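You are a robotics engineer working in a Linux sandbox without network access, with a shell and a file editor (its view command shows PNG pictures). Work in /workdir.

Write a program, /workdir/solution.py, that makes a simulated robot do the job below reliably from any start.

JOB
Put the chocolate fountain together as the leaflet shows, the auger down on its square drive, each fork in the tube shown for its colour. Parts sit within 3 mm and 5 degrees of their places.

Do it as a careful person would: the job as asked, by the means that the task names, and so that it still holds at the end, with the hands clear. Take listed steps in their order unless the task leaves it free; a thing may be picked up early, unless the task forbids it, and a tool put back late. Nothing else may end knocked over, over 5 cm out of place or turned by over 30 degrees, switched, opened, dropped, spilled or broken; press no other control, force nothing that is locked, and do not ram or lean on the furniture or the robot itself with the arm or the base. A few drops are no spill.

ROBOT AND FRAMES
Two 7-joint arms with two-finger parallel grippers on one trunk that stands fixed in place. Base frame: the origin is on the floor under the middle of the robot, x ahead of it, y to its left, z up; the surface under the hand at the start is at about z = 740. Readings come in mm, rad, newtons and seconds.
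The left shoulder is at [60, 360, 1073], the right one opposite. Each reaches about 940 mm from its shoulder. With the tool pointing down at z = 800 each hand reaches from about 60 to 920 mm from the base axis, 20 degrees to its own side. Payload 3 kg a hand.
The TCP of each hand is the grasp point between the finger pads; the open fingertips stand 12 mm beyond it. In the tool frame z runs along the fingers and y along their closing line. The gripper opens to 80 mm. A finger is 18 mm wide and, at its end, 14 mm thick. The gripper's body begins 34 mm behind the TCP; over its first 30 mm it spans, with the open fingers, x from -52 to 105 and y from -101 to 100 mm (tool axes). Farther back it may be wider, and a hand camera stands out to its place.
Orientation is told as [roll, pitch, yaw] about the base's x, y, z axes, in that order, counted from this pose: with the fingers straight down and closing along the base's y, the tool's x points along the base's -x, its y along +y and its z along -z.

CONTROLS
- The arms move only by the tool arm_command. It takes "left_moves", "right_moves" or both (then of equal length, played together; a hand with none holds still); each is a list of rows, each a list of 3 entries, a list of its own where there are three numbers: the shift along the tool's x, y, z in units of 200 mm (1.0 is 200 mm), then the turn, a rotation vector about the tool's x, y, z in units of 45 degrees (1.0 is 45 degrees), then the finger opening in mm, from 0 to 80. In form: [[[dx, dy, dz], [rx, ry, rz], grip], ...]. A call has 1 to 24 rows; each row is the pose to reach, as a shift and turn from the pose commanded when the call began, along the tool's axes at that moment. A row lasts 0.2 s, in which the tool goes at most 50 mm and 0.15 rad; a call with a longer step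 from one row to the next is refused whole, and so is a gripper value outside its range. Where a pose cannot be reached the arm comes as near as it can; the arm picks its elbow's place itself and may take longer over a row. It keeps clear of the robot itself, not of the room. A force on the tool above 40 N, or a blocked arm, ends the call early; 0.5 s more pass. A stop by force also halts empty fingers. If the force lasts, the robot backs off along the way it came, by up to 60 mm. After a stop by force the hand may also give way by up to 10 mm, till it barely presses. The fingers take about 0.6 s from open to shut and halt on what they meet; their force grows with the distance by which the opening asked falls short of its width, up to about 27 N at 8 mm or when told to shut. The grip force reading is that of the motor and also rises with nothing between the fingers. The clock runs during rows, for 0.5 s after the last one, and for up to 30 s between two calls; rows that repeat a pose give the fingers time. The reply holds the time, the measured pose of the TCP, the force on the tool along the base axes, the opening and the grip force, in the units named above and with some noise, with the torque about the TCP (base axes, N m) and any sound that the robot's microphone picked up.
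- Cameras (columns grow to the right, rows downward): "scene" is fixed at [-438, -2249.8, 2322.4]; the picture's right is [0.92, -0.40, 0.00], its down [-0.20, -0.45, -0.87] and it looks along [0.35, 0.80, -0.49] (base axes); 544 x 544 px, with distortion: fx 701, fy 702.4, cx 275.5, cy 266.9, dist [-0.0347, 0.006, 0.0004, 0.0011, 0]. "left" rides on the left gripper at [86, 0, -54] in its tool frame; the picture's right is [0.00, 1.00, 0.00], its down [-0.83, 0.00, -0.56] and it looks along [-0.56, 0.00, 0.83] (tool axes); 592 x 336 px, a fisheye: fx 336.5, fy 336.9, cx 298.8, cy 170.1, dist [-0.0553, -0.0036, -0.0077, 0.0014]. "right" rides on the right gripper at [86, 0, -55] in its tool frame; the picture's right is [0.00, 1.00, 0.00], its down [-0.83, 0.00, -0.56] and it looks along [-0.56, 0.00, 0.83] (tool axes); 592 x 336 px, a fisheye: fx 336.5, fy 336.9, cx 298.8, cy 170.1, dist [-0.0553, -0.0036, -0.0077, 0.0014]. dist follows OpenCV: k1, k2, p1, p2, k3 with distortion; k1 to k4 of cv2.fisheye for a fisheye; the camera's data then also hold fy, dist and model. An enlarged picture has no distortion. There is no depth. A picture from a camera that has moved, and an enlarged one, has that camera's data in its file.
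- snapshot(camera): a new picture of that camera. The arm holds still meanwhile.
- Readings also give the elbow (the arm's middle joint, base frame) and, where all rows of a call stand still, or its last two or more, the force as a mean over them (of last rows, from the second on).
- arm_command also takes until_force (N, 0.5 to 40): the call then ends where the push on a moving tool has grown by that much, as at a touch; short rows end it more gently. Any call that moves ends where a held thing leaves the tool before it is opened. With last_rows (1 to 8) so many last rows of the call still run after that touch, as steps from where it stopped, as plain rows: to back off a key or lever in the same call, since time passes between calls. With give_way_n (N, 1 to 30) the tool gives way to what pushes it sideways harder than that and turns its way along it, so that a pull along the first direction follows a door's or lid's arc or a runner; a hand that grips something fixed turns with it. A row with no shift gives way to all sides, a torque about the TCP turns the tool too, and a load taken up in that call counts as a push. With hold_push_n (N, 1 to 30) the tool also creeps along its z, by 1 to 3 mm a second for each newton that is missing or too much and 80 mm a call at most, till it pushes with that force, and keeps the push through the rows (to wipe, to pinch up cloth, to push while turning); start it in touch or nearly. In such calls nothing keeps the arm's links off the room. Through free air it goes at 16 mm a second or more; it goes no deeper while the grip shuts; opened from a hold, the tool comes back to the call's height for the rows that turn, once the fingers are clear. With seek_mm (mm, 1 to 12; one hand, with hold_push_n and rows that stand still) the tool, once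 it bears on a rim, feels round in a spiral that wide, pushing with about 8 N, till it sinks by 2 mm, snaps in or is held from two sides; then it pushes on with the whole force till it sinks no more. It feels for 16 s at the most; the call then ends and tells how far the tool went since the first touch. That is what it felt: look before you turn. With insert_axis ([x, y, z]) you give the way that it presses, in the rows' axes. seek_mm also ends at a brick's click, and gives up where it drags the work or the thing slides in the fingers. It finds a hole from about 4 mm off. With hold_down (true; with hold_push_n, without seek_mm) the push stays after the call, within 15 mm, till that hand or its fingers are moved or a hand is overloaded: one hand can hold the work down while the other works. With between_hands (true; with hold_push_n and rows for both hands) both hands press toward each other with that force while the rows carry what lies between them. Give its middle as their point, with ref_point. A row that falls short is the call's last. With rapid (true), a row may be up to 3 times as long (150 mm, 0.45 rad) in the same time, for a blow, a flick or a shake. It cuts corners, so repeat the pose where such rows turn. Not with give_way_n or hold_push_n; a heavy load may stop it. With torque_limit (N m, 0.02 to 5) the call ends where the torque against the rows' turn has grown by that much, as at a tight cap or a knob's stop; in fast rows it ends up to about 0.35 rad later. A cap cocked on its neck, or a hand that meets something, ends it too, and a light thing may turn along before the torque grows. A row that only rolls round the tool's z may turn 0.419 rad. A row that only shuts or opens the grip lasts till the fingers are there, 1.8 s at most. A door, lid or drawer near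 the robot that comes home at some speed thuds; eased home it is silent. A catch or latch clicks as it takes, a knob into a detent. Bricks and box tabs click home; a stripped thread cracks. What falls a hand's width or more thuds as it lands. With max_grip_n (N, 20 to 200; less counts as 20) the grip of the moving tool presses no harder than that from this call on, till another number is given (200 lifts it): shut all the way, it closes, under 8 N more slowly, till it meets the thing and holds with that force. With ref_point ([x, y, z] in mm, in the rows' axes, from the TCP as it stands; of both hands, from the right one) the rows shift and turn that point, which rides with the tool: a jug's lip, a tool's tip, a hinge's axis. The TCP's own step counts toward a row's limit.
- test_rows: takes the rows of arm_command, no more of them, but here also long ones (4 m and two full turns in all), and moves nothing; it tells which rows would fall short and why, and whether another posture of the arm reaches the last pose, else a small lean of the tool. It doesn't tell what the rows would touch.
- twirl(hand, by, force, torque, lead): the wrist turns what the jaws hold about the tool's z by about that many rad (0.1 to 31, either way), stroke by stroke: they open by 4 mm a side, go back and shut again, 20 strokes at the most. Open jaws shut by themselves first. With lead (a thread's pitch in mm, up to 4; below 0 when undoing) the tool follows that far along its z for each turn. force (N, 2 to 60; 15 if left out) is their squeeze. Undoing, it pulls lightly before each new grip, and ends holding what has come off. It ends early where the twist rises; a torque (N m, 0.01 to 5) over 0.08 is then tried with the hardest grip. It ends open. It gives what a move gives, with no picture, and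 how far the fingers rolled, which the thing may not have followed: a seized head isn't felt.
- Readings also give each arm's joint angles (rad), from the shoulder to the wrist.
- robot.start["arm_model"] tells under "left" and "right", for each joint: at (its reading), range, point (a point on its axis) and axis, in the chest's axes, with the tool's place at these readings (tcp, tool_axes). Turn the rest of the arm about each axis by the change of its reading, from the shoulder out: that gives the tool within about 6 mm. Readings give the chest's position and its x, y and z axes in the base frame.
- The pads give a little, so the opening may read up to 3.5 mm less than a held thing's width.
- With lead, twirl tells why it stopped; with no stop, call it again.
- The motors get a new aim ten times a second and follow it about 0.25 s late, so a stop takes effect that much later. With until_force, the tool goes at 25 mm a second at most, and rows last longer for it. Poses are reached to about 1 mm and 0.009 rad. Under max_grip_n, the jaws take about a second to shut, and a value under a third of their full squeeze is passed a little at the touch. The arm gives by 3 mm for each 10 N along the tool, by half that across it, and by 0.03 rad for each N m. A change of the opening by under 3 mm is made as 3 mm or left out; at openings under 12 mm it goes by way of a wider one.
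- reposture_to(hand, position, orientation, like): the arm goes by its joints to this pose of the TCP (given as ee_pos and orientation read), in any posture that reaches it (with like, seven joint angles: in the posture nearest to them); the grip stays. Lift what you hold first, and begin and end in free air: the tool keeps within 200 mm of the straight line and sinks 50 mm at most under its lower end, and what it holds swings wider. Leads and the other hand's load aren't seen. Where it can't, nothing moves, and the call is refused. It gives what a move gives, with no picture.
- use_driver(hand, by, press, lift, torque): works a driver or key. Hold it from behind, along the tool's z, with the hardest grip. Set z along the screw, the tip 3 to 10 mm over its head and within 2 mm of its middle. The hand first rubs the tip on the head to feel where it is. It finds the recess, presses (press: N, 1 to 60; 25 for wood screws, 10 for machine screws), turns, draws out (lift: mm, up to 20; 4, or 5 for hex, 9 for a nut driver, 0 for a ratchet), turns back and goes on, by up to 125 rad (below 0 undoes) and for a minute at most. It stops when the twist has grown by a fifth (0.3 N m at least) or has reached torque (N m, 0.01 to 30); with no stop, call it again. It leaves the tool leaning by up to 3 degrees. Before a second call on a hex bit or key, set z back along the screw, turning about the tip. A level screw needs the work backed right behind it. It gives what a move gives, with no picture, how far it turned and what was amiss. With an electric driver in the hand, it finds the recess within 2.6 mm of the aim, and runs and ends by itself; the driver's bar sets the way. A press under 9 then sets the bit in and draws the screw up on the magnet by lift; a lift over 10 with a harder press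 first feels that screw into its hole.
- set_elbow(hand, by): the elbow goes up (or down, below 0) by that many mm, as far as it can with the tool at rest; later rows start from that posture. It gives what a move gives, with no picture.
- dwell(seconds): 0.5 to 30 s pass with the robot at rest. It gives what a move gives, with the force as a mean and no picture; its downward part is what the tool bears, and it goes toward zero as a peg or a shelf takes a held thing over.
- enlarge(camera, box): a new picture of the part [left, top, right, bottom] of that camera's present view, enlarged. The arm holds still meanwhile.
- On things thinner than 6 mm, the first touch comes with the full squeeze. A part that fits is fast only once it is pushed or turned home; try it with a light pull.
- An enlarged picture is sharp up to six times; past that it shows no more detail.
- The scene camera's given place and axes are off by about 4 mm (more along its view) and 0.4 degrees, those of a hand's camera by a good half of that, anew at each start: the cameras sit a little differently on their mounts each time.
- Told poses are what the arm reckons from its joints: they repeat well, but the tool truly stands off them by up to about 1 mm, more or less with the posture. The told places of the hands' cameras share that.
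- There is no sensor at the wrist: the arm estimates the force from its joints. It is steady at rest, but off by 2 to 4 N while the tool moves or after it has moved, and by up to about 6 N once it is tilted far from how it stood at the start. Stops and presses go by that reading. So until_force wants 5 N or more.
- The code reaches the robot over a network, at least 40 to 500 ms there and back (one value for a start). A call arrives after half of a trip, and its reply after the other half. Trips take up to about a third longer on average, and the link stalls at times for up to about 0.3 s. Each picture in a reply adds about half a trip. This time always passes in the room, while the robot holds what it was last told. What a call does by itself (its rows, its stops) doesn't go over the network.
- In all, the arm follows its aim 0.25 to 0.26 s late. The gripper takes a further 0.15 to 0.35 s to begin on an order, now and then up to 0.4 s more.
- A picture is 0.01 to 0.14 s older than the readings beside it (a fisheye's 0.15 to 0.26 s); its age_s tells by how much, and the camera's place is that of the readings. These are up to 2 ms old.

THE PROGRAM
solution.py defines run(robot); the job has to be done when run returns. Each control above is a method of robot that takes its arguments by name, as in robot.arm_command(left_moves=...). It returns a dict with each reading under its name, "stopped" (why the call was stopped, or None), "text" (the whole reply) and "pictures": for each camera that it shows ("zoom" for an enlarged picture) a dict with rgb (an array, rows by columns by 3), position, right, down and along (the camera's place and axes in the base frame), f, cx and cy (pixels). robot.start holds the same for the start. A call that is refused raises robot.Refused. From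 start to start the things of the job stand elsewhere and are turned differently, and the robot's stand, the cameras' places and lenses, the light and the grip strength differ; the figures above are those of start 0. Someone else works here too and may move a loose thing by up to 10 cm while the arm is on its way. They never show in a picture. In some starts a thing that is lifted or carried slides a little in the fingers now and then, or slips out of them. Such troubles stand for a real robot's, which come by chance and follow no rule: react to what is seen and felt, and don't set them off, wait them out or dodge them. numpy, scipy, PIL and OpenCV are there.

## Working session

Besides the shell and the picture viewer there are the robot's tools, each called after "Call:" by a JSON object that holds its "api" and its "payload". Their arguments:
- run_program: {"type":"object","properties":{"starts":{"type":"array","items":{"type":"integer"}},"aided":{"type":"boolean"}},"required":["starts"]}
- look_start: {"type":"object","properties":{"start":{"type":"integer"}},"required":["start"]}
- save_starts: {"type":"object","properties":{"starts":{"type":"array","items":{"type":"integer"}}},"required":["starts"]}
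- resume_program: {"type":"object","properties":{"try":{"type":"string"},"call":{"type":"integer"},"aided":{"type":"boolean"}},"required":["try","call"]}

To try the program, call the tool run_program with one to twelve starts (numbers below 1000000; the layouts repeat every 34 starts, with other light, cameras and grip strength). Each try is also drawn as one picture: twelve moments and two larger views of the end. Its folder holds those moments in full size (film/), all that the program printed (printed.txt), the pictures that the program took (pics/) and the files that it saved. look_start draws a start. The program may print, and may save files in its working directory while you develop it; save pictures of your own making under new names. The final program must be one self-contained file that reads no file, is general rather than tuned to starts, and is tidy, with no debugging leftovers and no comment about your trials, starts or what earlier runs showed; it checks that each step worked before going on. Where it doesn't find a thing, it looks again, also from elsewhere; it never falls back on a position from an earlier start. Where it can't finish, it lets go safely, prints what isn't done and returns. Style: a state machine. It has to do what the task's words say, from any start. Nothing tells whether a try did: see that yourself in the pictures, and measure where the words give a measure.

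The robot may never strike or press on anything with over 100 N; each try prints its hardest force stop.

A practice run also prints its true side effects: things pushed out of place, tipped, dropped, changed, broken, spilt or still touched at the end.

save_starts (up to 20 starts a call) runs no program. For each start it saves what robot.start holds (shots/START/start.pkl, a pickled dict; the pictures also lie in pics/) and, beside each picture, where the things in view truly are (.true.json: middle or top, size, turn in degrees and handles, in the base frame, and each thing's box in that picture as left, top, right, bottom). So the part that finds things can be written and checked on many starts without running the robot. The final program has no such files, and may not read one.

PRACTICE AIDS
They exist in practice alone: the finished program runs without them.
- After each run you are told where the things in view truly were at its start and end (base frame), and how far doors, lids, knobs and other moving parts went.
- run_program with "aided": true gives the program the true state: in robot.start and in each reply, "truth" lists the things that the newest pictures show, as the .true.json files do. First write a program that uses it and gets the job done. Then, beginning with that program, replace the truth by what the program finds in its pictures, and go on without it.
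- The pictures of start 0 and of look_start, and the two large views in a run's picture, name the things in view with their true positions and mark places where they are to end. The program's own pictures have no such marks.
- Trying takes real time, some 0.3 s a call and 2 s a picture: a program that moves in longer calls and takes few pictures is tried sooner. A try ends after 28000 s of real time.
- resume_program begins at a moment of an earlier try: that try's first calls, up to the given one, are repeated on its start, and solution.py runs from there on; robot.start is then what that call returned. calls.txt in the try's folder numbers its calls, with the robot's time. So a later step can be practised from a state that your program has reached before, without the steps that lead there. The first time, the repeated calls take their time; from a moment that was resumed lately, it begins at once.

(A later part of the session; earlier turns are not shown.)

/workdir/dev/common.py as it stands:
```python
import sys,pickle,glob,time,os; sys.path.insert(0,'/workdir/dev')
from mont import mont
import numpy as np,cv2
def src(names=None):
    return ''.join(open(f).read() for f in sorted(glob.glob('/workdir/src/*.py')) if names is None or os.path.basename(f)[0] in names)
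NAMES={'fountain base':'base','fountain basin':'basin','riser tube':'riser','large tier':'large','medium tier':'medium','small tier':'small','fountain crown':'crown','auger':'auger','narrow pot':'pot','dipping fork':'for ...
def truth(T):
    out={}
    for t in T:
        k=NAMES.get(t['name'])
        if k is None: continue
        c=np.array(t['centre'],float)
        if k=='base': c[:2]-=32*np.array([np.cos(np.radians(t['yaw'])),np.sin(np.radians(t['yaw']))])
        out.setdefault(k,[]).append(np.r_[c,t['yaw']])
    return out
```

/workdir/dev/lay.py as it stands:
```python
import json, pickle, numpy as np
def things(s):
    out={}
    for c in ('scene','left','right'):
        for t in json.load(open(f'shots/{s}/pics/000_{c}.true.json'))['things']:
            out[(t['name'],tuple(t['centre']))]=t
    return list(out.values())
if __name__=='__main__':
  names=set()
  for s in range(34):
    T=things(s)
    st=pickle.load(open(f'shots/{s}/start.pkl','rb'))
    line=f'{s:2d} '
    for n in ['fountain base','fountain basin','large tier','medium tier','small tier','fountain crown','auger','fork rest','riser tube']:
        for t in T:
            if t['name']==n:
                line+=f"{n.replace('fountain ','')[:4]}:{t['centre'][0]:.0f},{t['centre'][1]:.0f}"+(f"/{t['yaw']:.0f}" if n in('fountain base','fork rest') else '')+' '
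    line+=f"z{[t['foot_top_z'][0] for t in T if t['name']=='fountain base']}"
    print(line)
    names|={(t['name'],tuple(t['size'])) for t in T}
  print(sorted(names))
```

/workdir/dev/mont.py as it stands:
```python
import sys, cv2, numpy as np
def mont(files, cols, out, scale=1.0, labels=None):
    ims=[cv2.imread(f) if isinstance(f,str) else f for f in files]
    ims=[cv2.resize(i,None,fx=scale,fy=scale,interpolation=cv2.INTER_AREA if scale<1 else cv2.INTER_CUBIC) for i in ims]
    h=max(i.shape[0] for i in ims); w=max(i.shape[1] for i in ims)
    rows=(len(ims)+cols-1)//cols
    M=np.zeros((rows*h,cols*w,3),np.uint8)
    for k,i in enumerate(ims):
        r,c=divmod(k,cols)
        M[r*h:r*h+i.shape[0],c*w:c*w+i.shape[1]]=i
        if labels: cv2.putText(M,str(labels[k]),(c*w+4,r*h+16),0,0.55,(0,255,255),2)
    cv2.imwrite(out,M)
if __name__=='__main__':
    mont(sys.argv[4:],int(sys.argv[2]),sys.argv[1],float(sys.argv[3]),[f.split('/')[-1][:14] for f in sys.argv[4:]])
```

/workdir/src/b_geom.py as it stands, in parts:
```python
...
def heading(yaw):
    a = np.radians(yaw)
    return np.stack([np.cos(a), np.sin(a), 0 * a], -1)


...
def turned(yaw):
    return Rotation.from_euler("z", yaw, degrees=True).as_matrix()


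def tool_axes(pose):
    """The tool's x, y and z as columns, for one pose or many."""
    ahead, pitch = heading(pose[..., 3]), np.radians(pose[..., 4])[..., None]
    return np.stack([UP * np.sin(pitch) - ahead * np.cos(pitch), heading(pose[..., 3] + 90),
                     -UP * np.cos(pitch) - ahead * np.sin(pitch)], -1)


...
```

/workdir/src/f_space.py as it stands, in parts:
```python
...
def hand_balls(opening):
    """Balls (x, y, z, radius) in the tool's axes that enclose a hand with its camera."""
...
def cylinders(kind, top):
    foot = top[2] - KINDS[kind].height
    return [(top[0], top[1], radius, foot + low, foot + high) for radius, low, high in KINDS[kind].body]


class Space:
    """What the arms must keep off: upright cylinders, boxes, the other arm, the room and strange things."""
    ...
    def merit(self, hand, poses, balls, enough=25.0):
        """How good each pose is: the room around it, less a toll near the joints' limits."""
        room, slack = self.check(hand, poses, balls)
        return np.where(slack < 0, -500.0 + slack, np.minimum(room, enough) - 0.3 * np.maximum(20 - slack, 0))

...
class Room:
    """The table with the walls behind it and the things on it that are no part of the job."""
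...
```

```bash
cd /workdir; cat > dev/t3.py <<'E'
from common import *
from lay import things
exec(src('abcf'))
SH={9:(0,100),14:(0,50),22:(-50,50),26:(0,50),30:(0,50)}
for s in range(34):
    TT=things(s); T=truth(TT)
    sh=np.array(SH.get(s,(0,0)))
    for t in TT:
        if t['name'] in('door slab','side wall','gable wall'): sh=np.array(t['centre'][:2])-[{'d':581,'s':623,'g':707}[t['name'][0]],-495]
    if abs(sh[0])>60: sh[0]=0
    room=Room(275+sh[0],1085+sh[0],585+sh[1])
    lean=np.radians(27); ax=np.array([[np.sin(lean),0,np.cos(lean)],[0,1,0],[np.cos(lean),0,-np.sin(lean)]]).T
    boxes=[(np.array([880+sh[0],30+sh[1],740])+ax@[150,0,60],ax,np.array([150,210,60])),(np.array([670+sh[0],-495+sh[1],790]),np.eye(3),np.array([90,65,56]))]
    b=T['base'][0]; fixed=cylinders('base',np.r_[b[:2],840])
    tubes=[b[:2]+turned(b[3])[:2,:2]@p for p in TUBE_PLACES]
    fixed+=[(*p,8,740,834) for p in tubes]
    tw=[]
    for k,z in (('basin',855),('riser',909),('large',894.5),('riser',964),('medium',949),('riser',1018),('small',1004),('auger',1045),('crown',1036.5)): tw+=cylinders(k,np.r_[b[:2],z])
    line=f'{s:2d} yaw{b[3]:5.0f}'
    for f in sorted(T['fork'],key=lambda f:-f[1]):
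        hd=f[3]+90; out=[]
        for sp in (Space(fixed+tw,boxes,[],room),Space(fixed,boxes,[],room)):
            P=np.array([[*(f[:3]+heading(hd)*(-2-g)),hd+fl,p] for g in (14,30) for fl in (180,0) for p in (0,-15,-8,10,20,30,40,50)])
            Q=np.stack([P,P],1); Q[:,1,:3]-=tool_axes(P)[...,2]*60
            m=sp.merit('right',Q,hand_balls(22)[:-4]).min(1); i=(m-0.1*abs(P[:,4])).argmax()
            out.append((m[0],m[i],P[i,3]-hd,P[i,4]))
        d=out[0]
        line+=f'  {d[0]:4.0f}'+(f'>{d[1]:.0f}({d[2]:.0f},{d[3]:.0f})' if d[0]<8 else '')+(f'**early {out[1][1]:.0f}' if d[1]<8 else '')
    print(line)
E
time python3 dev/t3.py
```

```text
 0 yaw  172   -39>-31(180,0)**early -11   -11>-3(180,0)**early 17    21    18
 1 yaw   90    -8>15(180,-15)    20    23    22
 2 yaw -100   -27>7(0,30)**early 7    -6>12(0,30)    22    22
 3 yaw  112   -17>18(0,30)     7>25(0,20)    22    22
 4 yaw -106   -30>14(0,40)    -6>18(0,40)    21    21
 5 yaw -160    12    22    21    21
 6 yaw  -16    -4>8(0,30)    22    22    21
 7 yaw -152    25    25    25    24
 8 yaw  -97  -502>25(0,20)  -501>25(0,20)  -500>25(0,20)    19
 9 yaw -161   -27>-2(180,40)**early -0     0>9(0,10)    20    19
10 yaw -169     9    23    22    22
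11 yaw  180  -501>25(180,-15)  -501>25(180,-15)  -500>25(180,-15)    19
12 yaw -115  -504>19(180,40)  -505>25(0,20)  -506>25(0,20)  -507>25(0,20)
13 yaw  169   -27>-17(180,0)**early 3     3>11(180,0)    21    21
14 yaw -174    22    22    22    23
15 yaw  -18    25    25    25    24
16 yaw  -88   -34>-2(0,30)**early -2     1>11(0,30)    23    23
17 yaw  -21    -3>19(0,30)     9    23    23
18 yaw  -19   -13>-3(0,10)**early 10    19    21    21
19 yaw   90    -4>6(0,10)**early 25    23    25    25
20 yaw  -96    -1>25(0,30)     3>24(0,20)    22    22
21 yaw -162    15    20    20   -12>4(0,50)**early 4
22 yaw -169    21    21    20    17
23 yaw -179   -35>-23(180,0)**early -3    -9>1(180,0)**early 21    20    21
24 yaw  -87   -27>-19(180,-8)**early -19   -14>-8(0,10)**early -8    20    22
25 yaw -178   -40>-29(0,40)**early -31   -40>0(0,50)**early 0    -9>20(0,40)    20
26 yaw  150   -20>24(0,40)  -500>25(0,20)  -503>25(0,20)  -506>25(0,20)
27 yaw  132    23    23    23    12
28 yaw  -83   -35>18(180,40)   -10>19(180,40)    20    20
29 yaw    5    20    21    21    21
30 yaw  -92   -29>-20(0,10)**early -20   -14>-9(0,10)**early -9    21    22
31 yaw    1    -3>5(0,20)**early 13    23    23    11
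32 yaw  -96  -505>24(180,-15)  -505>25(0,20)  -505>25(0,20)  -505>25(0,20)
33 yaw   46    21    20    20  -500>25(180,-15)
real	0m1.532s
user	0m1.188s
sys	0m0.147s
```

```bash
cd /workdir; ls; ls src dev runs; cat src/a_head.py src/b_geom.py
```

```text
dev
pics
runs
shots
solution.py
src
start0
v
dev:
common.py
e1.py
kin.py
lay.py
lib0.py
m2.py
m3.py
meas.py
mont.py
mos.py
show.py
t1.py
t2.py
t3.py

runs:
002_start1
004_start0
005_start0
006_start11
007_start11
008_start27
008_start7
009_start15
009_start19
009_start2
009_start22
009_start25
009_start30
009_start7
009_start8

src:
a_head.py
b_geom.py
c_view.py
f_space.py
"""Assembles the chocolate fountain of the leaflet with two arms.

Lengths are in mm and angles in degrees. A pose is [x, y, z, yaw, pitch] of the TCP: the fingers
always close along a level line, yaw is the heading from the hand's camera to the TCP (it is not
wrapped, so it also tells how far the wrist is wound), and a positive pitch raises the camera.
"""
import itertools
from collections import namedtuple

import cv2
import numpy as np
from scipy.optimize import least_squares
from scipy.sparse.csgraph import dijkstra
from scipy.spatial.transform import Rotation

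HANDS = ("left", "right")
OTHER = {"left": "right", "right": "left"}
SIDE = {"left": 1.0, "right": -1.0}
UP = np.array([0.0, 0.0, 1.0])
TABLE = 740.0

# ------------------------------------------------------------------------------------- the kit

# Heights count from a part's foot. bore and rim: radii of its flat top ring; width: what the fingers
# close on, grip below its top; rise: from the top of the part beneath to its own top once seated;
# body: (radius, from, to) of the cylinders that enclose it; rings: (radius, height) of its edges.
Kind = namedtuple("Kind", "height bore rim width grip rise body rings")
KINDS = {
    "basin": Kind(30.0, 15.0, 17.2, 36.4, 4.0, 15.0, ((75, 0, 15), (95, 15, 40)), ((93.2, 40), (93.2, 40), (15, 30))),
    "riser": Kind(69.0, 15.0, 17.2, 36.4, 10.0, 54.5, ((23, 0, 40), (19, 40, 69)), ((15, 69), (15, 69), (22.5, 40))),
    "large": Kind(36.0, 19.15, 22.55, 45.0, -1.0, -14.5, ((66, 0, 12), (54, 12, 23), (23, 23, 36)), ((19.2, 36), (66, 0))),
    "medium": Kind(34.0, 19.15, 22.55, 45.0, -1.0, -14.5, ((53, 0, 11), (44, 11, 22), (23, 22, 34)), ((19.2, 34), (53, 0))),
    "small": Kind(33.0, 19.15, 22.55, 45.0, -1.0, -14.5, ((40, 0, 21), (23, 21, 33)), ((19.2, 33), (40, 0))),
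    "crown": Kind(33.0, 27.35, 29.05, 58.0, 2.0, 18.5, ((23, 0, 20), (29, 20, 33)), ((28.3, 33),)),
    "auger": Kind(205.0, 0.0, 7.0, 14.0, 10.0, 0.0, ((14, 0, 170), (7, 170, 205)), ()),
    "pot": Kind(75.0, 16.0, 18.6, 0.0, 0.0, 0.0, ((26, 0, 15), (19, 15, 75)), ((17, 75), (26, 2))),
    "base": Kind(100.0, 0.0, 15.0, 0.0, 0.0, 0.0, ((75, 0, 85), (15, 85, 115)), ((15, 97), (65, 85))),
}
TIERS = ("large", "medium", "small")
TUBE_PLACES = np.array([[123.0, y] for y in (55.5, 18.5, -18.5, -55.5)])
TUBE_TOP, TUBE_BORE, TUBE_RIM = 94.0, 4.95, 8.0
COLOURS = ("red", "yellow", "green", "blue")
FORK_LENGTH, HANDLE_LENGTH, HANDLE_WIDTH = 144.0, 70.0, 13.0


# ------------------------------------------------------------------------------------ geometry

def norm(v):
    return np.linalg.norm(v, axis=-1)


def unit(v):
    return v / np.maximum(norm(v), 1e-9)[..., None]


def dot(a, b):
    return (a * b).sum(-1)


def wrap(angle, period=360.0):
    return (angle + period / 2) % period - period / 2


def heading(yaw):
    a = np.radians(yaw)
    return np.stack([np.cos(a), np.sin(a), 0 * a], -1)


def bearing(v):
    return np.degrees(np.arctan2(v[..., 1], v[..., 0]))


def turned(yaw):
    return Rotation.from_euler("z", yaw, degrees=True).as_matrix()


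def tool_axes(pose):
    """The tool's x, y and z as columns, for one pose or many."""
    ahead, pitch = heading(pose[..., 3]), np.radians(pose[..., 4])[..., None]
    return np.stack([UP * np.sin(pitch) - ahead * np.cos(pitch), heading(pose[..., 3] + 90),
                     -UP * np.cos(pitch) - ahead * np.sin(pitch)], -1)


def shifted(pose, shift):
    return pose + np.r_[shift, 0.0, 0.0]


def circle(radius, height=0.0, count=72):
    """Points on a level circle and the directions along it."""
    angles = np.arange(count) * 360.0 / count
    return radius * heading(angles) + height * UP, heading(angles + 90)


def segment(a, b, count=16):
    a, b = np.asarray(a, float), np.asarray(b, float)
    return np.linspace(a, b, count), np.tile(unit(b - a), (count, 1))


def joined(*wires):
    return tuple(np.concatenate(part) for part in zip(*wires))
```

```bash
cd /workdir; cat src/c_view.py src/f_space.py
```

```text
# ------------------------------------------------------------------------------------ pictures

class View:
    """A picture of a hand's camera. mount: the camera's shift and turn from where it is told to be."""

    def __init__(self, picture, tcp, axes, opening, mount):
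        self.picture, self.tcp, self.tool = picture, tcp, axes
        self.rgb = np.asarray(picture["rgb"])
        self.focal = np.array([picture["f"], picture.get("fy", picture["f"])])
        self.centre = np.array([picture["cx"], picture["cy"]])
        self.remount(mount)
        self.log = np.log(cv2.GaussianBlur(self.rgb.astype(np.float32), (0, 0), 0.7) + 8)
        self.open = self._beside_fingers(opening)

    def remount(self, mount):
        told = np.array([self.picture[k] for k in ("right", "down", "along")], float).T
        self.place = np.asarray(self.picture["position"], float) + told @ mount[:3]
        self.axes = told @ Rotation.from_rotvec(np.radians(mount[3:])).as_matrix()

    def project(self, points):
        p = (points - self.place) @ self.axes
        if self.picture.get("model") != "fisheye":
            return p[..., :2] / np.maximum(p[..., 2:], 1.0) * self.focal + self.centre
        off = norm(p[..., :2])[..., None] + 1e-9
        angle = np.minimum(np.arctan2(off, p[..., 2:]), 1.3)
        k, a = self.picture["dist"], angle * angle
        return angle * (1 + a * (k[0] + a * (k[1] + a * (k[2] + a * k[3])))) * p[..., :2] / off * self.focal + self.centre

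    def ray(self, pixels):
        """Directions through pixels of an enlarged picture."""
        p = (np.asarray(pixels, float) - self.centre) / self.focal
        return unit(np.concatenate([p, np.ones_like(p[..., :1])], -1) @ self.axes.T)

    def scale(self, point):
        """Pixels per mm at a point."""
        return self.focal[0] / norm(point - self.place)

    @staticmethod
    def read(image, pixels):
        pixels = np.asarray(pixels, np.float32)
        grid = pixels.reshape(-1, pixels.shape[-2], 2)
        values = cv2.remap(image, grid, None, cv2.INTER_LINEAR, borderMode=cv2.BORDER_REPLICATE)
        return values.reshape(pixels.shape[:-1] + image.shape[2:])

    def sees(self, pixels):
        return self.read(self.open, pixels) > 0.99

    def _beside_fingers(self, opening):
        mask = np.zeros(self.rgb.shape[:2], np.float32)
        mask[2:-2, 2:-2] = 1
        sections = ((13, -1, 15), (-11, -1, 16), (-24, 7, 27), (-40, 7, 27))
        for side in (-1, 1):
            for pair in zip(sections, sections[1:]):
                corners = np.array([[x, side * (opening / 2 + y), z] for z, *ys in pair for y in ys for x in (-11, 11)])
                outline = np.clip(self.project(self.tcp + corners @ self.tool.T), -2e4, 2e4).astype(np.int32)
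                cv2.fillConvexPoly(mask, cv2.convexHull(outline), 0.0)
        return mask


def features(log):
    """Brightness, warmth (red over blue) and greenness of a picture in log colours."""
    mix = np.array([[0.35, 1.5, -0.75], [0.45, 0.0, 1.5], [0.2, -1.5, -0.75]], np.float32)
    return log @ mix


def colour_of(log):
    """For each fork colour, how strongly a pixel shows it."""
    r, g, b = np.moveaxis(log, -1, 0)
    return {"red": r - np.maximum(g, b) - 0.45 - 1.5 * np.maximum(g - b - 0.2, 0),
            "yellow": np.minimum(g - b - 0.85, 0.55 - (r - g)),
            "green": g - np.maximum(r, b) - 0.15,
            "blue": np.minimum(b - r - 0.35, b - g - 0.1)}


class Plan:
    """Several views laid on level planes: rows run along x and columns along y."""

    def __init__(self, views, low, high, step):
        self.views, self.low, self.step = views, np.asarray(low, float), step
        self.grid = np.stack(np.meshgrid(*(np.arange(a, b, step) for a, b in zip(low, high)), indexing="ij"), -1)
        self.fields = {}

    def layers(self, height):
        points = np.concatenate([self.grid, np.full(self.grid.shape[:2] + (1,), TABLE + height)], -1)
        for view in self.views:
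            pixels = view.project(points).astype(np.float32)
            steep = (view.place[2] - TABLE - height) / norm(points - view.place)
            yield view.read(view.log, pixels), (view.sees(pixels) * np.maximum(steep - 0.4, 0)).astype(np.float32)

    def field(self, height):
        """Edges at this height, as doubled directions of length up to 1, and how well each place is seen."""
        if height not in self.fields:
            edges = seen = 0
            for log, weight in self.layers(height):
                image = features(log)
                gx, gy = (cv2.Sobel(image, -1, *order) / 8 for order in ((0, 1), (1, 0)))
                t = np.stack([dot(gx, gx) - dot(gy, gy), 2 * dot(gx, gy)], -1)
                edges = edges + t * (weight / (norm(t) + 0.05 ** 2))[..., None]
                seen = seen + weight
            self.fields[height] = edges, seen
        return self.fields[height]

    def ring(self, radius, height):
        """For each place, how much of a ring about it shows as an edge."""
        edges, seen = self.field(height)
        reach = int(radius / self.step) + 3
        x, y = np.mgrid[-reach:reach + 1, -reach:reach + 1] * self.step
        band = np.exp(-0.5 * ((np.hypot(x, y) - radius) / (0.7 * self.step)) ** 2).astype(np.float32)
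        band /= band.sum()
        angle = 2 * np.arctan2(y, x)

        def summed(image, kernel):
            return cv2.filter2D(image, -1, kernel.astype(np.float32), borderType=cv2.BORDER_CONSTANT)
        return (summed(edges[..., 0], band * np.cos(angle)) + summed(edges[..., 1], band * np.sin(angle))) / (summed(seen, band) + 0.12)

    def score(self, kind):
        return np.mean([self.ring(*ring) for ring in KINDS[kind].rings], 0)

    def share(self, height, test):
        """For each place, the share of the views in which test(log colours) holds."""
        hits = seen = 0
        for log, weight in self.layers(height):
            hits, seen = hits + weight * test(log), seen + weight
        return hits / (seen + 0.02)

    def at(self, image, points):
        return View.read(image.astype(np.float32), ((points[..., :2] - self.low) / self.step)[..., ::-1])

    def peak(self, image):
        index = np.unravel_index(np.argmax(image), image.shape)
        return self.grid[index], float(image[index])

    def within(self, point, radius):
        return norm(self.grid - point[:2]) < radius


# ------------------------------------------------------------------------------------ free space

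def hand_balls(opening):
    """Balls (x, y, z, radius) in the tool's axes that enclose a hand with its camera."""
    balls = [(x, y, -45, 12) for x in (-11, 11) for y in np.linspace(-93, 93, 9)]
    balls += [(0, y, z, 31) for z in (-68, -100) for y in np.linspace(-78, 78, 5)]
    balls += [(-38, 0, z, 22) for z in (-56, -76)] + [(95, 0, -68, 21), (65, 0, -85, 12), (40, 0, -92, 16)]
    balls += [(0, 0, -135, 50), (0, -62, -130, 38), (0, 62, -130, 38)] + [(0, 0, z, 50) for z in (-180, -220, -262)]
    for side in (-1, 1):
        balls += [(0, side * (opening / 2 + 7), 3, 9), (0, side * (opening / 2 + 16), -20, 11)]
    return np.array(balls, float)


def arm_state(hand, poses):
    """Balls around forearm and wrist, and by how much (mm or degrees) the joints stay off their limits."""
    shoulder = np.array([60.0, 360.0 * SIDE[hand], 1073.0])
    x, y, z = np.moveaxis(tool_axes(poses), -1, 0)
    flange = poses[:, :3] - 207 * z
    out = unit(flange - shoulder)
    for _ in range(7):
        wrist = flange - 88 * out
        span, line = norm(wrist - shoulder), unit(wrist - shoulder)
        above = unit(UP - line * line[:, 2:])
        d = np.clip(span, 100, 719)[:, None]
        bend = np.arccos((392.8 ** 2 + d * d - 326.6 ** 2) / (2 * 392.8 * d)) + 0.2116
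        fore = np.cos(bend) * line - np.sin(bend) * above
        out = unit(fore - z * dot(fore, z)[:, None])
    pivot, level = np.cross(z, out), np.cross(line, above)
    twist = np.degrees(np.arccos(np.clip(dot(level, pivot), -1, 1)))
    flex = np.degrees(np.arccos(np.clip(dot(fore, z), -1, 1)))
    plain = bearing(line) - poses[:, 3]
    roll = SIDE[hand] * (plain + wrap(np.degrees(np.arctan2(dot(out, y), -dot(out, x))) - plain))
    slack = np.min([714 - span, span - 250, 145 - twist, flex - 18, 165 - flex, 204 - roll, roll + 114], 0)
    layout = np.array([(0, -5, 54), (0, 40, 52), (0, 85, 54), (60, 102, 32), (100, 100, 30), (140, 90, 34),
                       (185, 45, 52), (235, 0, 60), (300, 0, 62), (384, 0, 85)], float)
    centres = wrist[:, None] - layout[:, :1] * fore[:, None] + layout[:, 1:2] * SIDE[hand] * pivot[:, None]
    return centres, layout[:, 2], slack


def robot_balls(hand, poses, balls):
    centres, radii, slack = arm_state(hand, poses)
    placed = poses[:, None, :3] + np.einsum("nij,mj->nmi", tool_axes(poses), balls[:, :3])
    return np.concatenate([placed, centres], 1), np.r_[balls[:, 3], radii], slack


def body_balls(kind):
    """Balls along the edges of an upright part, counted from the middle of its top."""
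    balls = []
    for radius, low, high in KINDS[kind].body:
        size = min(7.0, (high - low) / 2)
        for z in np.linspace(low + size, high - size, 1 + int((high - low) / 30)):
            ring = circle(radius - size, z - KINDS[kind].height, 1 + int((radius - size) / 4))[0]
            balls += [np.r_[point, size] for point in ring]
    return np.array(balls)


def cylinders(kind, top):
    foot = top[2] - KINDS[kind].height
    return [(top[0], top[1], radius, foot + low, foot + high) for radius, low, high in KINDS[kind].body]


class Space:
    """What the arms must keep off: upright cylinders, boxes, the other arm, the room and strange things."""

    def __init__(self, posts, boxes, balls, room):
        self.posts = np.array(posts, np.float32).reshape(-1, 5)
        self.boxes, self.balls, self.room = boxes, balls, room

    def distance(self, points):
        points = points.astype(np.float32)
        x, y, z = np.moveaxis(points, -1, 0)
        d = self.room.distance(x, y, z)
        for px, py, radius, low, high in self.posts:
            a, b = np.hypot(x - px, y - py) - radius, np.maximum(low - z, z - high)
            d = np.minimum(d, np.hypot(np.maximum(a, 0), np.maximum(b, 0)) + np.minimum(np.maximum(a, b), 0))
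        for centre, axes, half in self.boxes:
            q = np.abs((points - centre) @ axes) - half
            d = np.minimum(d, norm(np.maximum(q, 0)) + np.minimum(q.max(-1), 0))
        for px, py, pz, radius in self.balls:
            d = np.minimum(d, np.sqrt((x - px) ** 2 + (y - py) ** 2 + (z - pz) ** 2) - radius)
        return d

    def check(self, hand, poses, balls):
        """For each pose, the room around the arm and the slack of its joints."""
        poses = np.asarray(poses, float)
        centres, radii, slack = robot_balls(hand, poses.reshape(-1, 5), balls)
        return (self.distance(centres) - radii).min(1).reshape(poses.shape[:-1]), slack.reshape(poses.shape[:-1])

    def merit(self, hand, poses, balls, enough=25.0):
        """How good each pose is: the room around it, less a toll near the joints' limits."""
        room, slack = self.check(hand, poses, balls)
        return np.where(slack < 0, -500.0 + slack, np.minimum(room, enough) - 0.3 * np.maximum(20 - slack, 0))

    def route(self, hand, start, goal, balls, margin):
        """The shortest chain of straight moves from start to goal over raised places, or None."""
        nodes = [start, goal]
        for end, lift in itertools.product((start, goal), (45, 100, 170, 250, 330, 410)):
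            nodes.append(drawn_in(hand, shifted(end, lift * UP)))
        for end, x, y, z in itertools.product((start, goal), (430, 600), (100, 330), (1120, 1270)):
            nodes.append(np.r_[x, y * SIDE[hand], z, end[3:]])
        nodes = np.array(nodes)
        room, slack = self.check(hand, nodes, balls)

        def free(i, j):
            poses = np.linspace(nodes[i], nodes[j], int(effort(nodes[j] - nodes[i]) / 12) + 2)
            wanted = np.minimum(margin, np.minimum(room[0] + 0.2 * effort(poses - start),
                                                   room[1] + 0.2 * effort(poses - goal)) - 2)
            have, joints = self.check(hand, poses, balls)
            return (have >= wanted).all() and joints.min() >= min(0.0, slack[0] - 2)

        cost = effort(nodes[:, None] - nodes[None]) + 15
        usable = (room >= min(margin, room[:2].min())) & (slack >= 0)
        cost[:, 2:][:, ~usable[2:]] = np.inf
        proven = set()
        while True:
            before = dijkstra(np.where(np.isfinite(cost), cost, 0), indices=0, return_predecessors=True)[1]
            if before[1] < 0:
                return None
            chain = [1]
            while chain[0]:
                chain.insert(0, before[chain[0]])
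            for leg in zip(chain, chain[1:]):
                if leg not in proven and not free(*leg):
                    cost[leg] = np.inf
                    break
                proven.add(leg)
            else:
                return list(nodes[chain[1:]])


def effort(change):
    """The length of a move, with a turn counted as the way of the hand's far corners."""
    return np.hypot(norm(change[..., :3]), 2.0 * norm(change[..., 3:]))


def drawn_in(hand, pose):
    """The pose, moved toward its shoulder as far as the arm's reach asks for."""
    inward = unit(np.array([60.0, 360.0 * SIDE[hand], pose[2]]) - pose[:3])
    options = pose + np.arange(0, 300, 15)[:, None] * np.r_[inward, 0, 0]
    return options[np.argmax(arm_state(hand, options)[2] > 10)]


class Room:
    """The table with the walls behind it and the things on it that are no part of the job."""

    STRANGE_HEIGHT = 112.0

    def __init__(self, near=np.inf, far=1100.0, left=700.0, plan=None, strange=None):
        self.near, self.far, self.left, self.plan = near, far, left, plan
        if plan is not None:
            self.gaps = cv2.distanceTransform((~strange).astype(np.uint8), cv2.DIST_L2, 5) * plan.step

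    def distance(self, x, y, z):
        shelf = np.hypot(np.maximum(self.far - 260 - x, 0), np.maximum(TABLE + 480 - z, 0))
        d = np.min([z - TABLE + 8, self.far - x, self.left - y, shelf], 0)
        if self.plan is not None:
            gap = self.plan.at(self.gaps, np.stack([x, y], -1))
            d = np.minimum(d, np.hypot(gap, np.maximum(z - TABLE - self.STRANGE_HEIGHT, 0)))
        return d
```

```bash
cd /workdir; cat dev/common.py dev/lib0.py dev/lay.py dev/show.py dev/t3.py dev/t1.py
```

```text
import sys,pickle,glob,time,os; sys.path.insert(0,'/workdir/dev')
from mont import mont
import numpy as np,cv2
def src(names=None):
    return ''.join(open(f).read() for f in sorted(glob.glob('/workdir/src/*.py')) if names is None or os.path.basename(f)[0] in names)
NAMES={'fountain base':'base','fountain basin':'basin','riser tube':'riser','large tier':'large','medium tier':'medium','small tier':'small','fountain crown':'crown','auger':'auger','narrow pot':'pot','dipping fork':'fork','fork rest':'rest','leaflet':'leaflet'}
def truth(T):
    out={}
    for t in T:
        k=NAMES.get(t['name'])
        if k is None: continue
        c=np.array(t['centre'],float)
        if k=='base': c[:2]-=32*np.array([np.cos(np.radians(t['yaw'])),np.sin(np.radians(t['yaw']))])
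        out.setdefault(k,[]).append(np.r_[c,t['yaw']])
    return out
import numpy as np, pickle, time
from scipy.spatial.transform import Rotation as Rot
R0=np.diag([-1.,1.,-1.])
def ori2R(o): return Rot.from_euler('xyz',o).as_matrix()@R0
def R2ori(R): return Rot.from_matrix(R@R0).as_euler('xyz')
def rpy(r=0,p=0,y=0): return ori2R(np.radians([r,p,y]))
class Bot:
    def __init__(s,robot):
        s.r=robot; s.last=robot.start; s.grip={h:80. for h in('left','right')}; s.n=0
    def pose(s,h): return np.array(s.last[h+'_ee_pos'],float), ori2R(s.last[h+'_orientation'])
    def rows(s,h,p,R,grip,step=45,astep=0.14):
        p0,Ra=s.pose(h)
        d=Ra.T@(np.array(p,float)-p0); rv=Rot.from_matrix(Ra.T@R).as_rotvec()
        n=int(max(1,np.ceil(np.linalg.norm(d)/step),np.ceil(np.linalg.norm(rv)/astep)))
        return [[(d*k/n/200).tolist(),(rv*k/n/(np.pi/4)).tolist(),float(grip)] for k in range(1,n+1)]
    def go(s,h,p,R=None,grip=None,step=45,hold=0,**kw):
        if R is None: R=s.pose(h)[1]
        if grip is not None: s.grip[h]=grip
        while True:
            rows=s.rows(h,p,R,s.grip[h],step)
            rows+= [rows[-1]]*hold
            s.last=s.r.arm_command(**{h+'_moves':rows[:24]},**kw)
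            if s.last['stopped'] or len(rows)<=24: break
        q,Rq=s.pose(h)
        print(h,'go',np.round(p,1),'->',q,np.round(np.degrees(s.last[h+'_orientation']),1),'F',s.last[h+'_contact_force'],'T',s.last[h+'_wrist_torque'],'op',s.last[h+'_opening'],s.last[h+'_gripper_force'],'stop',s.last['stopped'],'pics',list(s.last.get('pictures',{})),'t',s.last['time'])
        return s.last
    def save(s,name,rep):
        pickle.dump(rep,open(name+'.pkl','wb'))
import cv2
def project(c,P):
    P=np.asarray(P,float).reshape(-1,3)-np.array(c['position'])
    x=P@np.array(c['right']); y=P@np.array(c['down']); z=P@np.array(c['along'])
    fx=c['f']; fy=c.get('fy',fx)
    if c.get('model')=='fisheye':
        r=np.hypot(x,y)+1e-12; th=np.arctan2(r,z); k=c['dist']
        d=th*(1+k[0]*th**2+k[1]*th**4+k[2]*th**6+k[3]*th**8)
        return np.c_[fx*d*x/r+c['cx'],fy*d*y/r+c['cy']]
    x=x/z;y=y/z
    if c.get('model')=='radial':
        k1,k2,p1,p2,k3=c['dist']; r2=x*x+y*y; g=1+k1*r2+k2*r2**2+k3*r2**3
        x,y=x*g+2*p1*x*y+p2*(r2+2*x*x), y*g+p1*(r2+2*y*y)+2*p2*x*y
    return np.c_[fx*x+c['cx'],fy*y+c['cy']]
def zoom_at(b,h,P,rad,name):
    c=b.r.snapshot(camera=h)['pictures'][h] if not getattr(b,'cam',None) else b.cam
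    uv=project(c,P)[0]; d=np.linalg.norm(np.array(P)-c['position']); w=c['f']*rad/d
    box=[int(uv[0]-w),int(uv[1]-w),int(uv[0]+w),int(uv[1]+w)]
    box=[max(0,box[0]),max(0,box[1]),min(592,box[2]),min(336,box[3])]
    r=b.r.enlarge(camera=h,box=box); print(name,box,r['text']); b.save(name,r); return r
def aim(P,dist,elev,yaw):
    # tool pose so that the camera looks at P from dist, elev degrees above level, heading yaw
    R=rpy(0,-(55.8-elev),yaw)
    al=R@np.array([-0.5623,0,0.827]); cam=np.array(P)-al*dist
    return cam-R@np.array([86,0,-54.5]),R
def PR(p): return np.array(p[:3],float), rpy(0,p[4],p[3])
def path(b,h,a,c,grip=None,**kw):
    a=np.array(a,float); c=np.array(c,float)
    if grip is not None: b.grip[h]=grip
    n=int(max(1,np.ceil(np.linalg.norm(c[:3]-a[:3])/45),np.ceil(np.hypot(*(c[3:]-a[3:]))/8)))
    P=[a+(c-a)*k/n for k in range(1,n+1)]
    while P:
        p0,Ra=b.pose(h); rows=[]
        for q in P[:18]:
            p,R=PR(q); rows.append([(Ra.T@(p-p0)/200).tolist(),(Rot.from_matrix(Ra.T@R).as_rotvec()/(np.pi/4)).tolist(),b.grip[h]])
        P=P[18:]
        b.last=b.r.arm_command(**{h+'_moves':rows},**kw)
        if b.last['stopped']: break
    L=b.last
    print(h,c,'->',L[h+'_ee_pos'],np.round(np.degrees(L[h+'_orientation']),1),'q',L[h+'_joint angles'],'E',L[h+'_elbow'],'F',L[h+'_contact_force'],'stop',L['stopped'],'t',L['time'])
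    return c
import json, pickle, numpy as np
def things(s):
    out={}
    for c in ('scene','left','right'):
        for t in json.load(open(f'shots/{s}/pics/000_{c}.true.json'))['things']:
            out[(t['name'],tuple(t['centre']))]=t
    return list(out.values())
if __name__=='__main__':
  names=set()
  for s in range(34):
    T=things(s)
    st=pickle.load(open(f'shots/{s}/start.pkl','rb'))
    line=f'{s:2d} '
    for n in ['fountain base','fountain basin','large tier','medium tier','small tier','fountain crown','auger','fork rest','riser tube']:
        for t in T:
            if t['name']==n:
                line+=f"{n.replace('fountain ','')[:4]}:{t['centre'][0]:.0f},{t['centre'][1]:.0f}"+(f"/{t['yaw']:.0f}" if n in('fountain base','fork rest') else '')+' '
    line+=f"z{[t['foot_top_z'][0] for t in T if t['name']=='fountain base']}"
    print(line)
    names|={(t['name'],tuple(t['size'])) for t in T}
  print(sorted(names))
import sys,pickle,cv2,numpy as np
sys.path.insert(0,'/workdir/dev')
from mont import mont
d=sys.argv[1]; out=sys.argv[2]; cols=int(sys.argv[3]); sc=float(sys.argv[4]); names=sys.argv[5:]
ims=[]
for n in names:
    r=pickle.load(open(f'{d}/{n}.pkl','rb'))
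    p=r['pictures'] if 'pictures' in r else {'a':r}
    c=list(p.values())[0]
    ims.append(np.ascontiguousarray(c['rgb'][::-1,::-1,::-1]))
mont(ims,cols,out,sc,names)
from common import *
from lay import things
exec(src('abcf'))
SH={9:(0,100),14:(0,50),22:(-50,50),26:(0,50),30:(0,50)}
for s in range(34):
    TT=things(s); T=truth(TT)
    sh=np.array(SH.get(s,(0,0)))
    for t in TT:
        if t['name'] in('door slab','side wall','gable wall'): sh=np.array(t['centre'][:2])-[{'d':581,'s':623,'g':707}[t['name'][0]],-495]
    if abs(sh[0])>60: sh[0]=0
    room=Room(275+sh[0],1085+sh[0],585+sh[1])
    lean=np.radians(27); ax=np.array([[np.sin(lean),0,np.cos(lean)],[0,1,0],[np.cos(lean),0,-np.sin(lean)]]).T
    boxes=[(np.array([880+sh[0],30+sh[1],740])+ax@[150,0,60],ax,np.array([150,210,60])),(np.array([670+sh[0],-495+sh[1],790]),np.eye(3),np.array([90,65,56]))]
    b=T['base'][0]; fixed=cylinders('base',np.r_[b[:2],840])
    tubes=[b[:2]+turned(b[3])[:2,:2]@p for p in TUBE_PLACES]
    fixed+=[(*p,8,740,834) for p in tubes]
    tw=[]
    for k,z in (('basin',855),('riser',909),('large',894.5),('riser',964),('medium',949),('riser',1018),('small',1004),('auger',1045),('crown',1036.5)): tw+=cylinders(k,np.r_[b[:2],z])
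    line=f'{s:2d} yaw{b[3]:5.0f}'
    for f in sorted(T['fork'],key=lambda f:-f[1]):
        hd=f[3]+90; out=[]
        for sp in (Space(fixed+tw,boxes,[],room),Space(fixed,boxes,[],room)):
            P=np.array([[*(f[:3]+heading(hd)*(-2-g)),hd+fl,p] for g in (14,30) for fl in (180,0) for p in (0,-15,-8,10,20,30,40,50)])
            Q=np.stack([P,P],1); Q[:,1,:3]-=tool_axes(P)[...,2]*60
            m=sp.merit('right',Q,hand_balls(22)[:-4]).min(1); i=(m-0.1*abs(P[:,4])).argmax()
            out.append((m[0],m[i],P[i,3]-hd,P[i,4]))
        d=out[0]
        line+=f'  {d[0]:4.0f}'+(f'>{d[1]:.0f}({d[2]:.0f},{d[3]:.0f})' if d[0]<8 else '')+(f'**early {out[1][1]:.0f}' if d[1]<8 else '')
    print(line)
from common import *
exec(src('abc'))
for f in sorted(glob.glob('runs/00[89]*/survey.pkl')):
    o,T=pickle.load(open(f,'rb')); T=truth(T)
    t0=time.time()
    V=[View(c,p[0],p[1],80,np.zeros(6)) for h,k,c,p in o if k=='snap']
    pl=Plan(V,(250,-520),(1100,740),1.5)
    line=f[5:16]
    for k in ['base','basin','pot','large','medium','small','crown','riser']:
        S=pl.score(k); tr=[]; F=S.copy()
        for t in T[k]:
            m=pl.within(t,8); p,s=pl.peak(S*m); tr.append(f'{s:.2f}/{norm(p-t[:2]):.0f}'); F[pl.within(t,25)]=0
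        p,s=pl.peak(F); near=min((norm(p-t[:2]),kk) for kk in T for t in T[kk])
        line+=f" {k[:3]} {','.join(tr)} !{s:.2f}{near[1][:3] if near[0]<40 else ''}"
    print(line, round(time.time()-t0,1))
im=[np.ascontiguousarray((v.rgb*(0.5+0.5*v.open[...,None])).astype(np.uint8)[::-1,::-1,::-1]) for v in V[:2]]
mont(im,2,'v/a.png')
```

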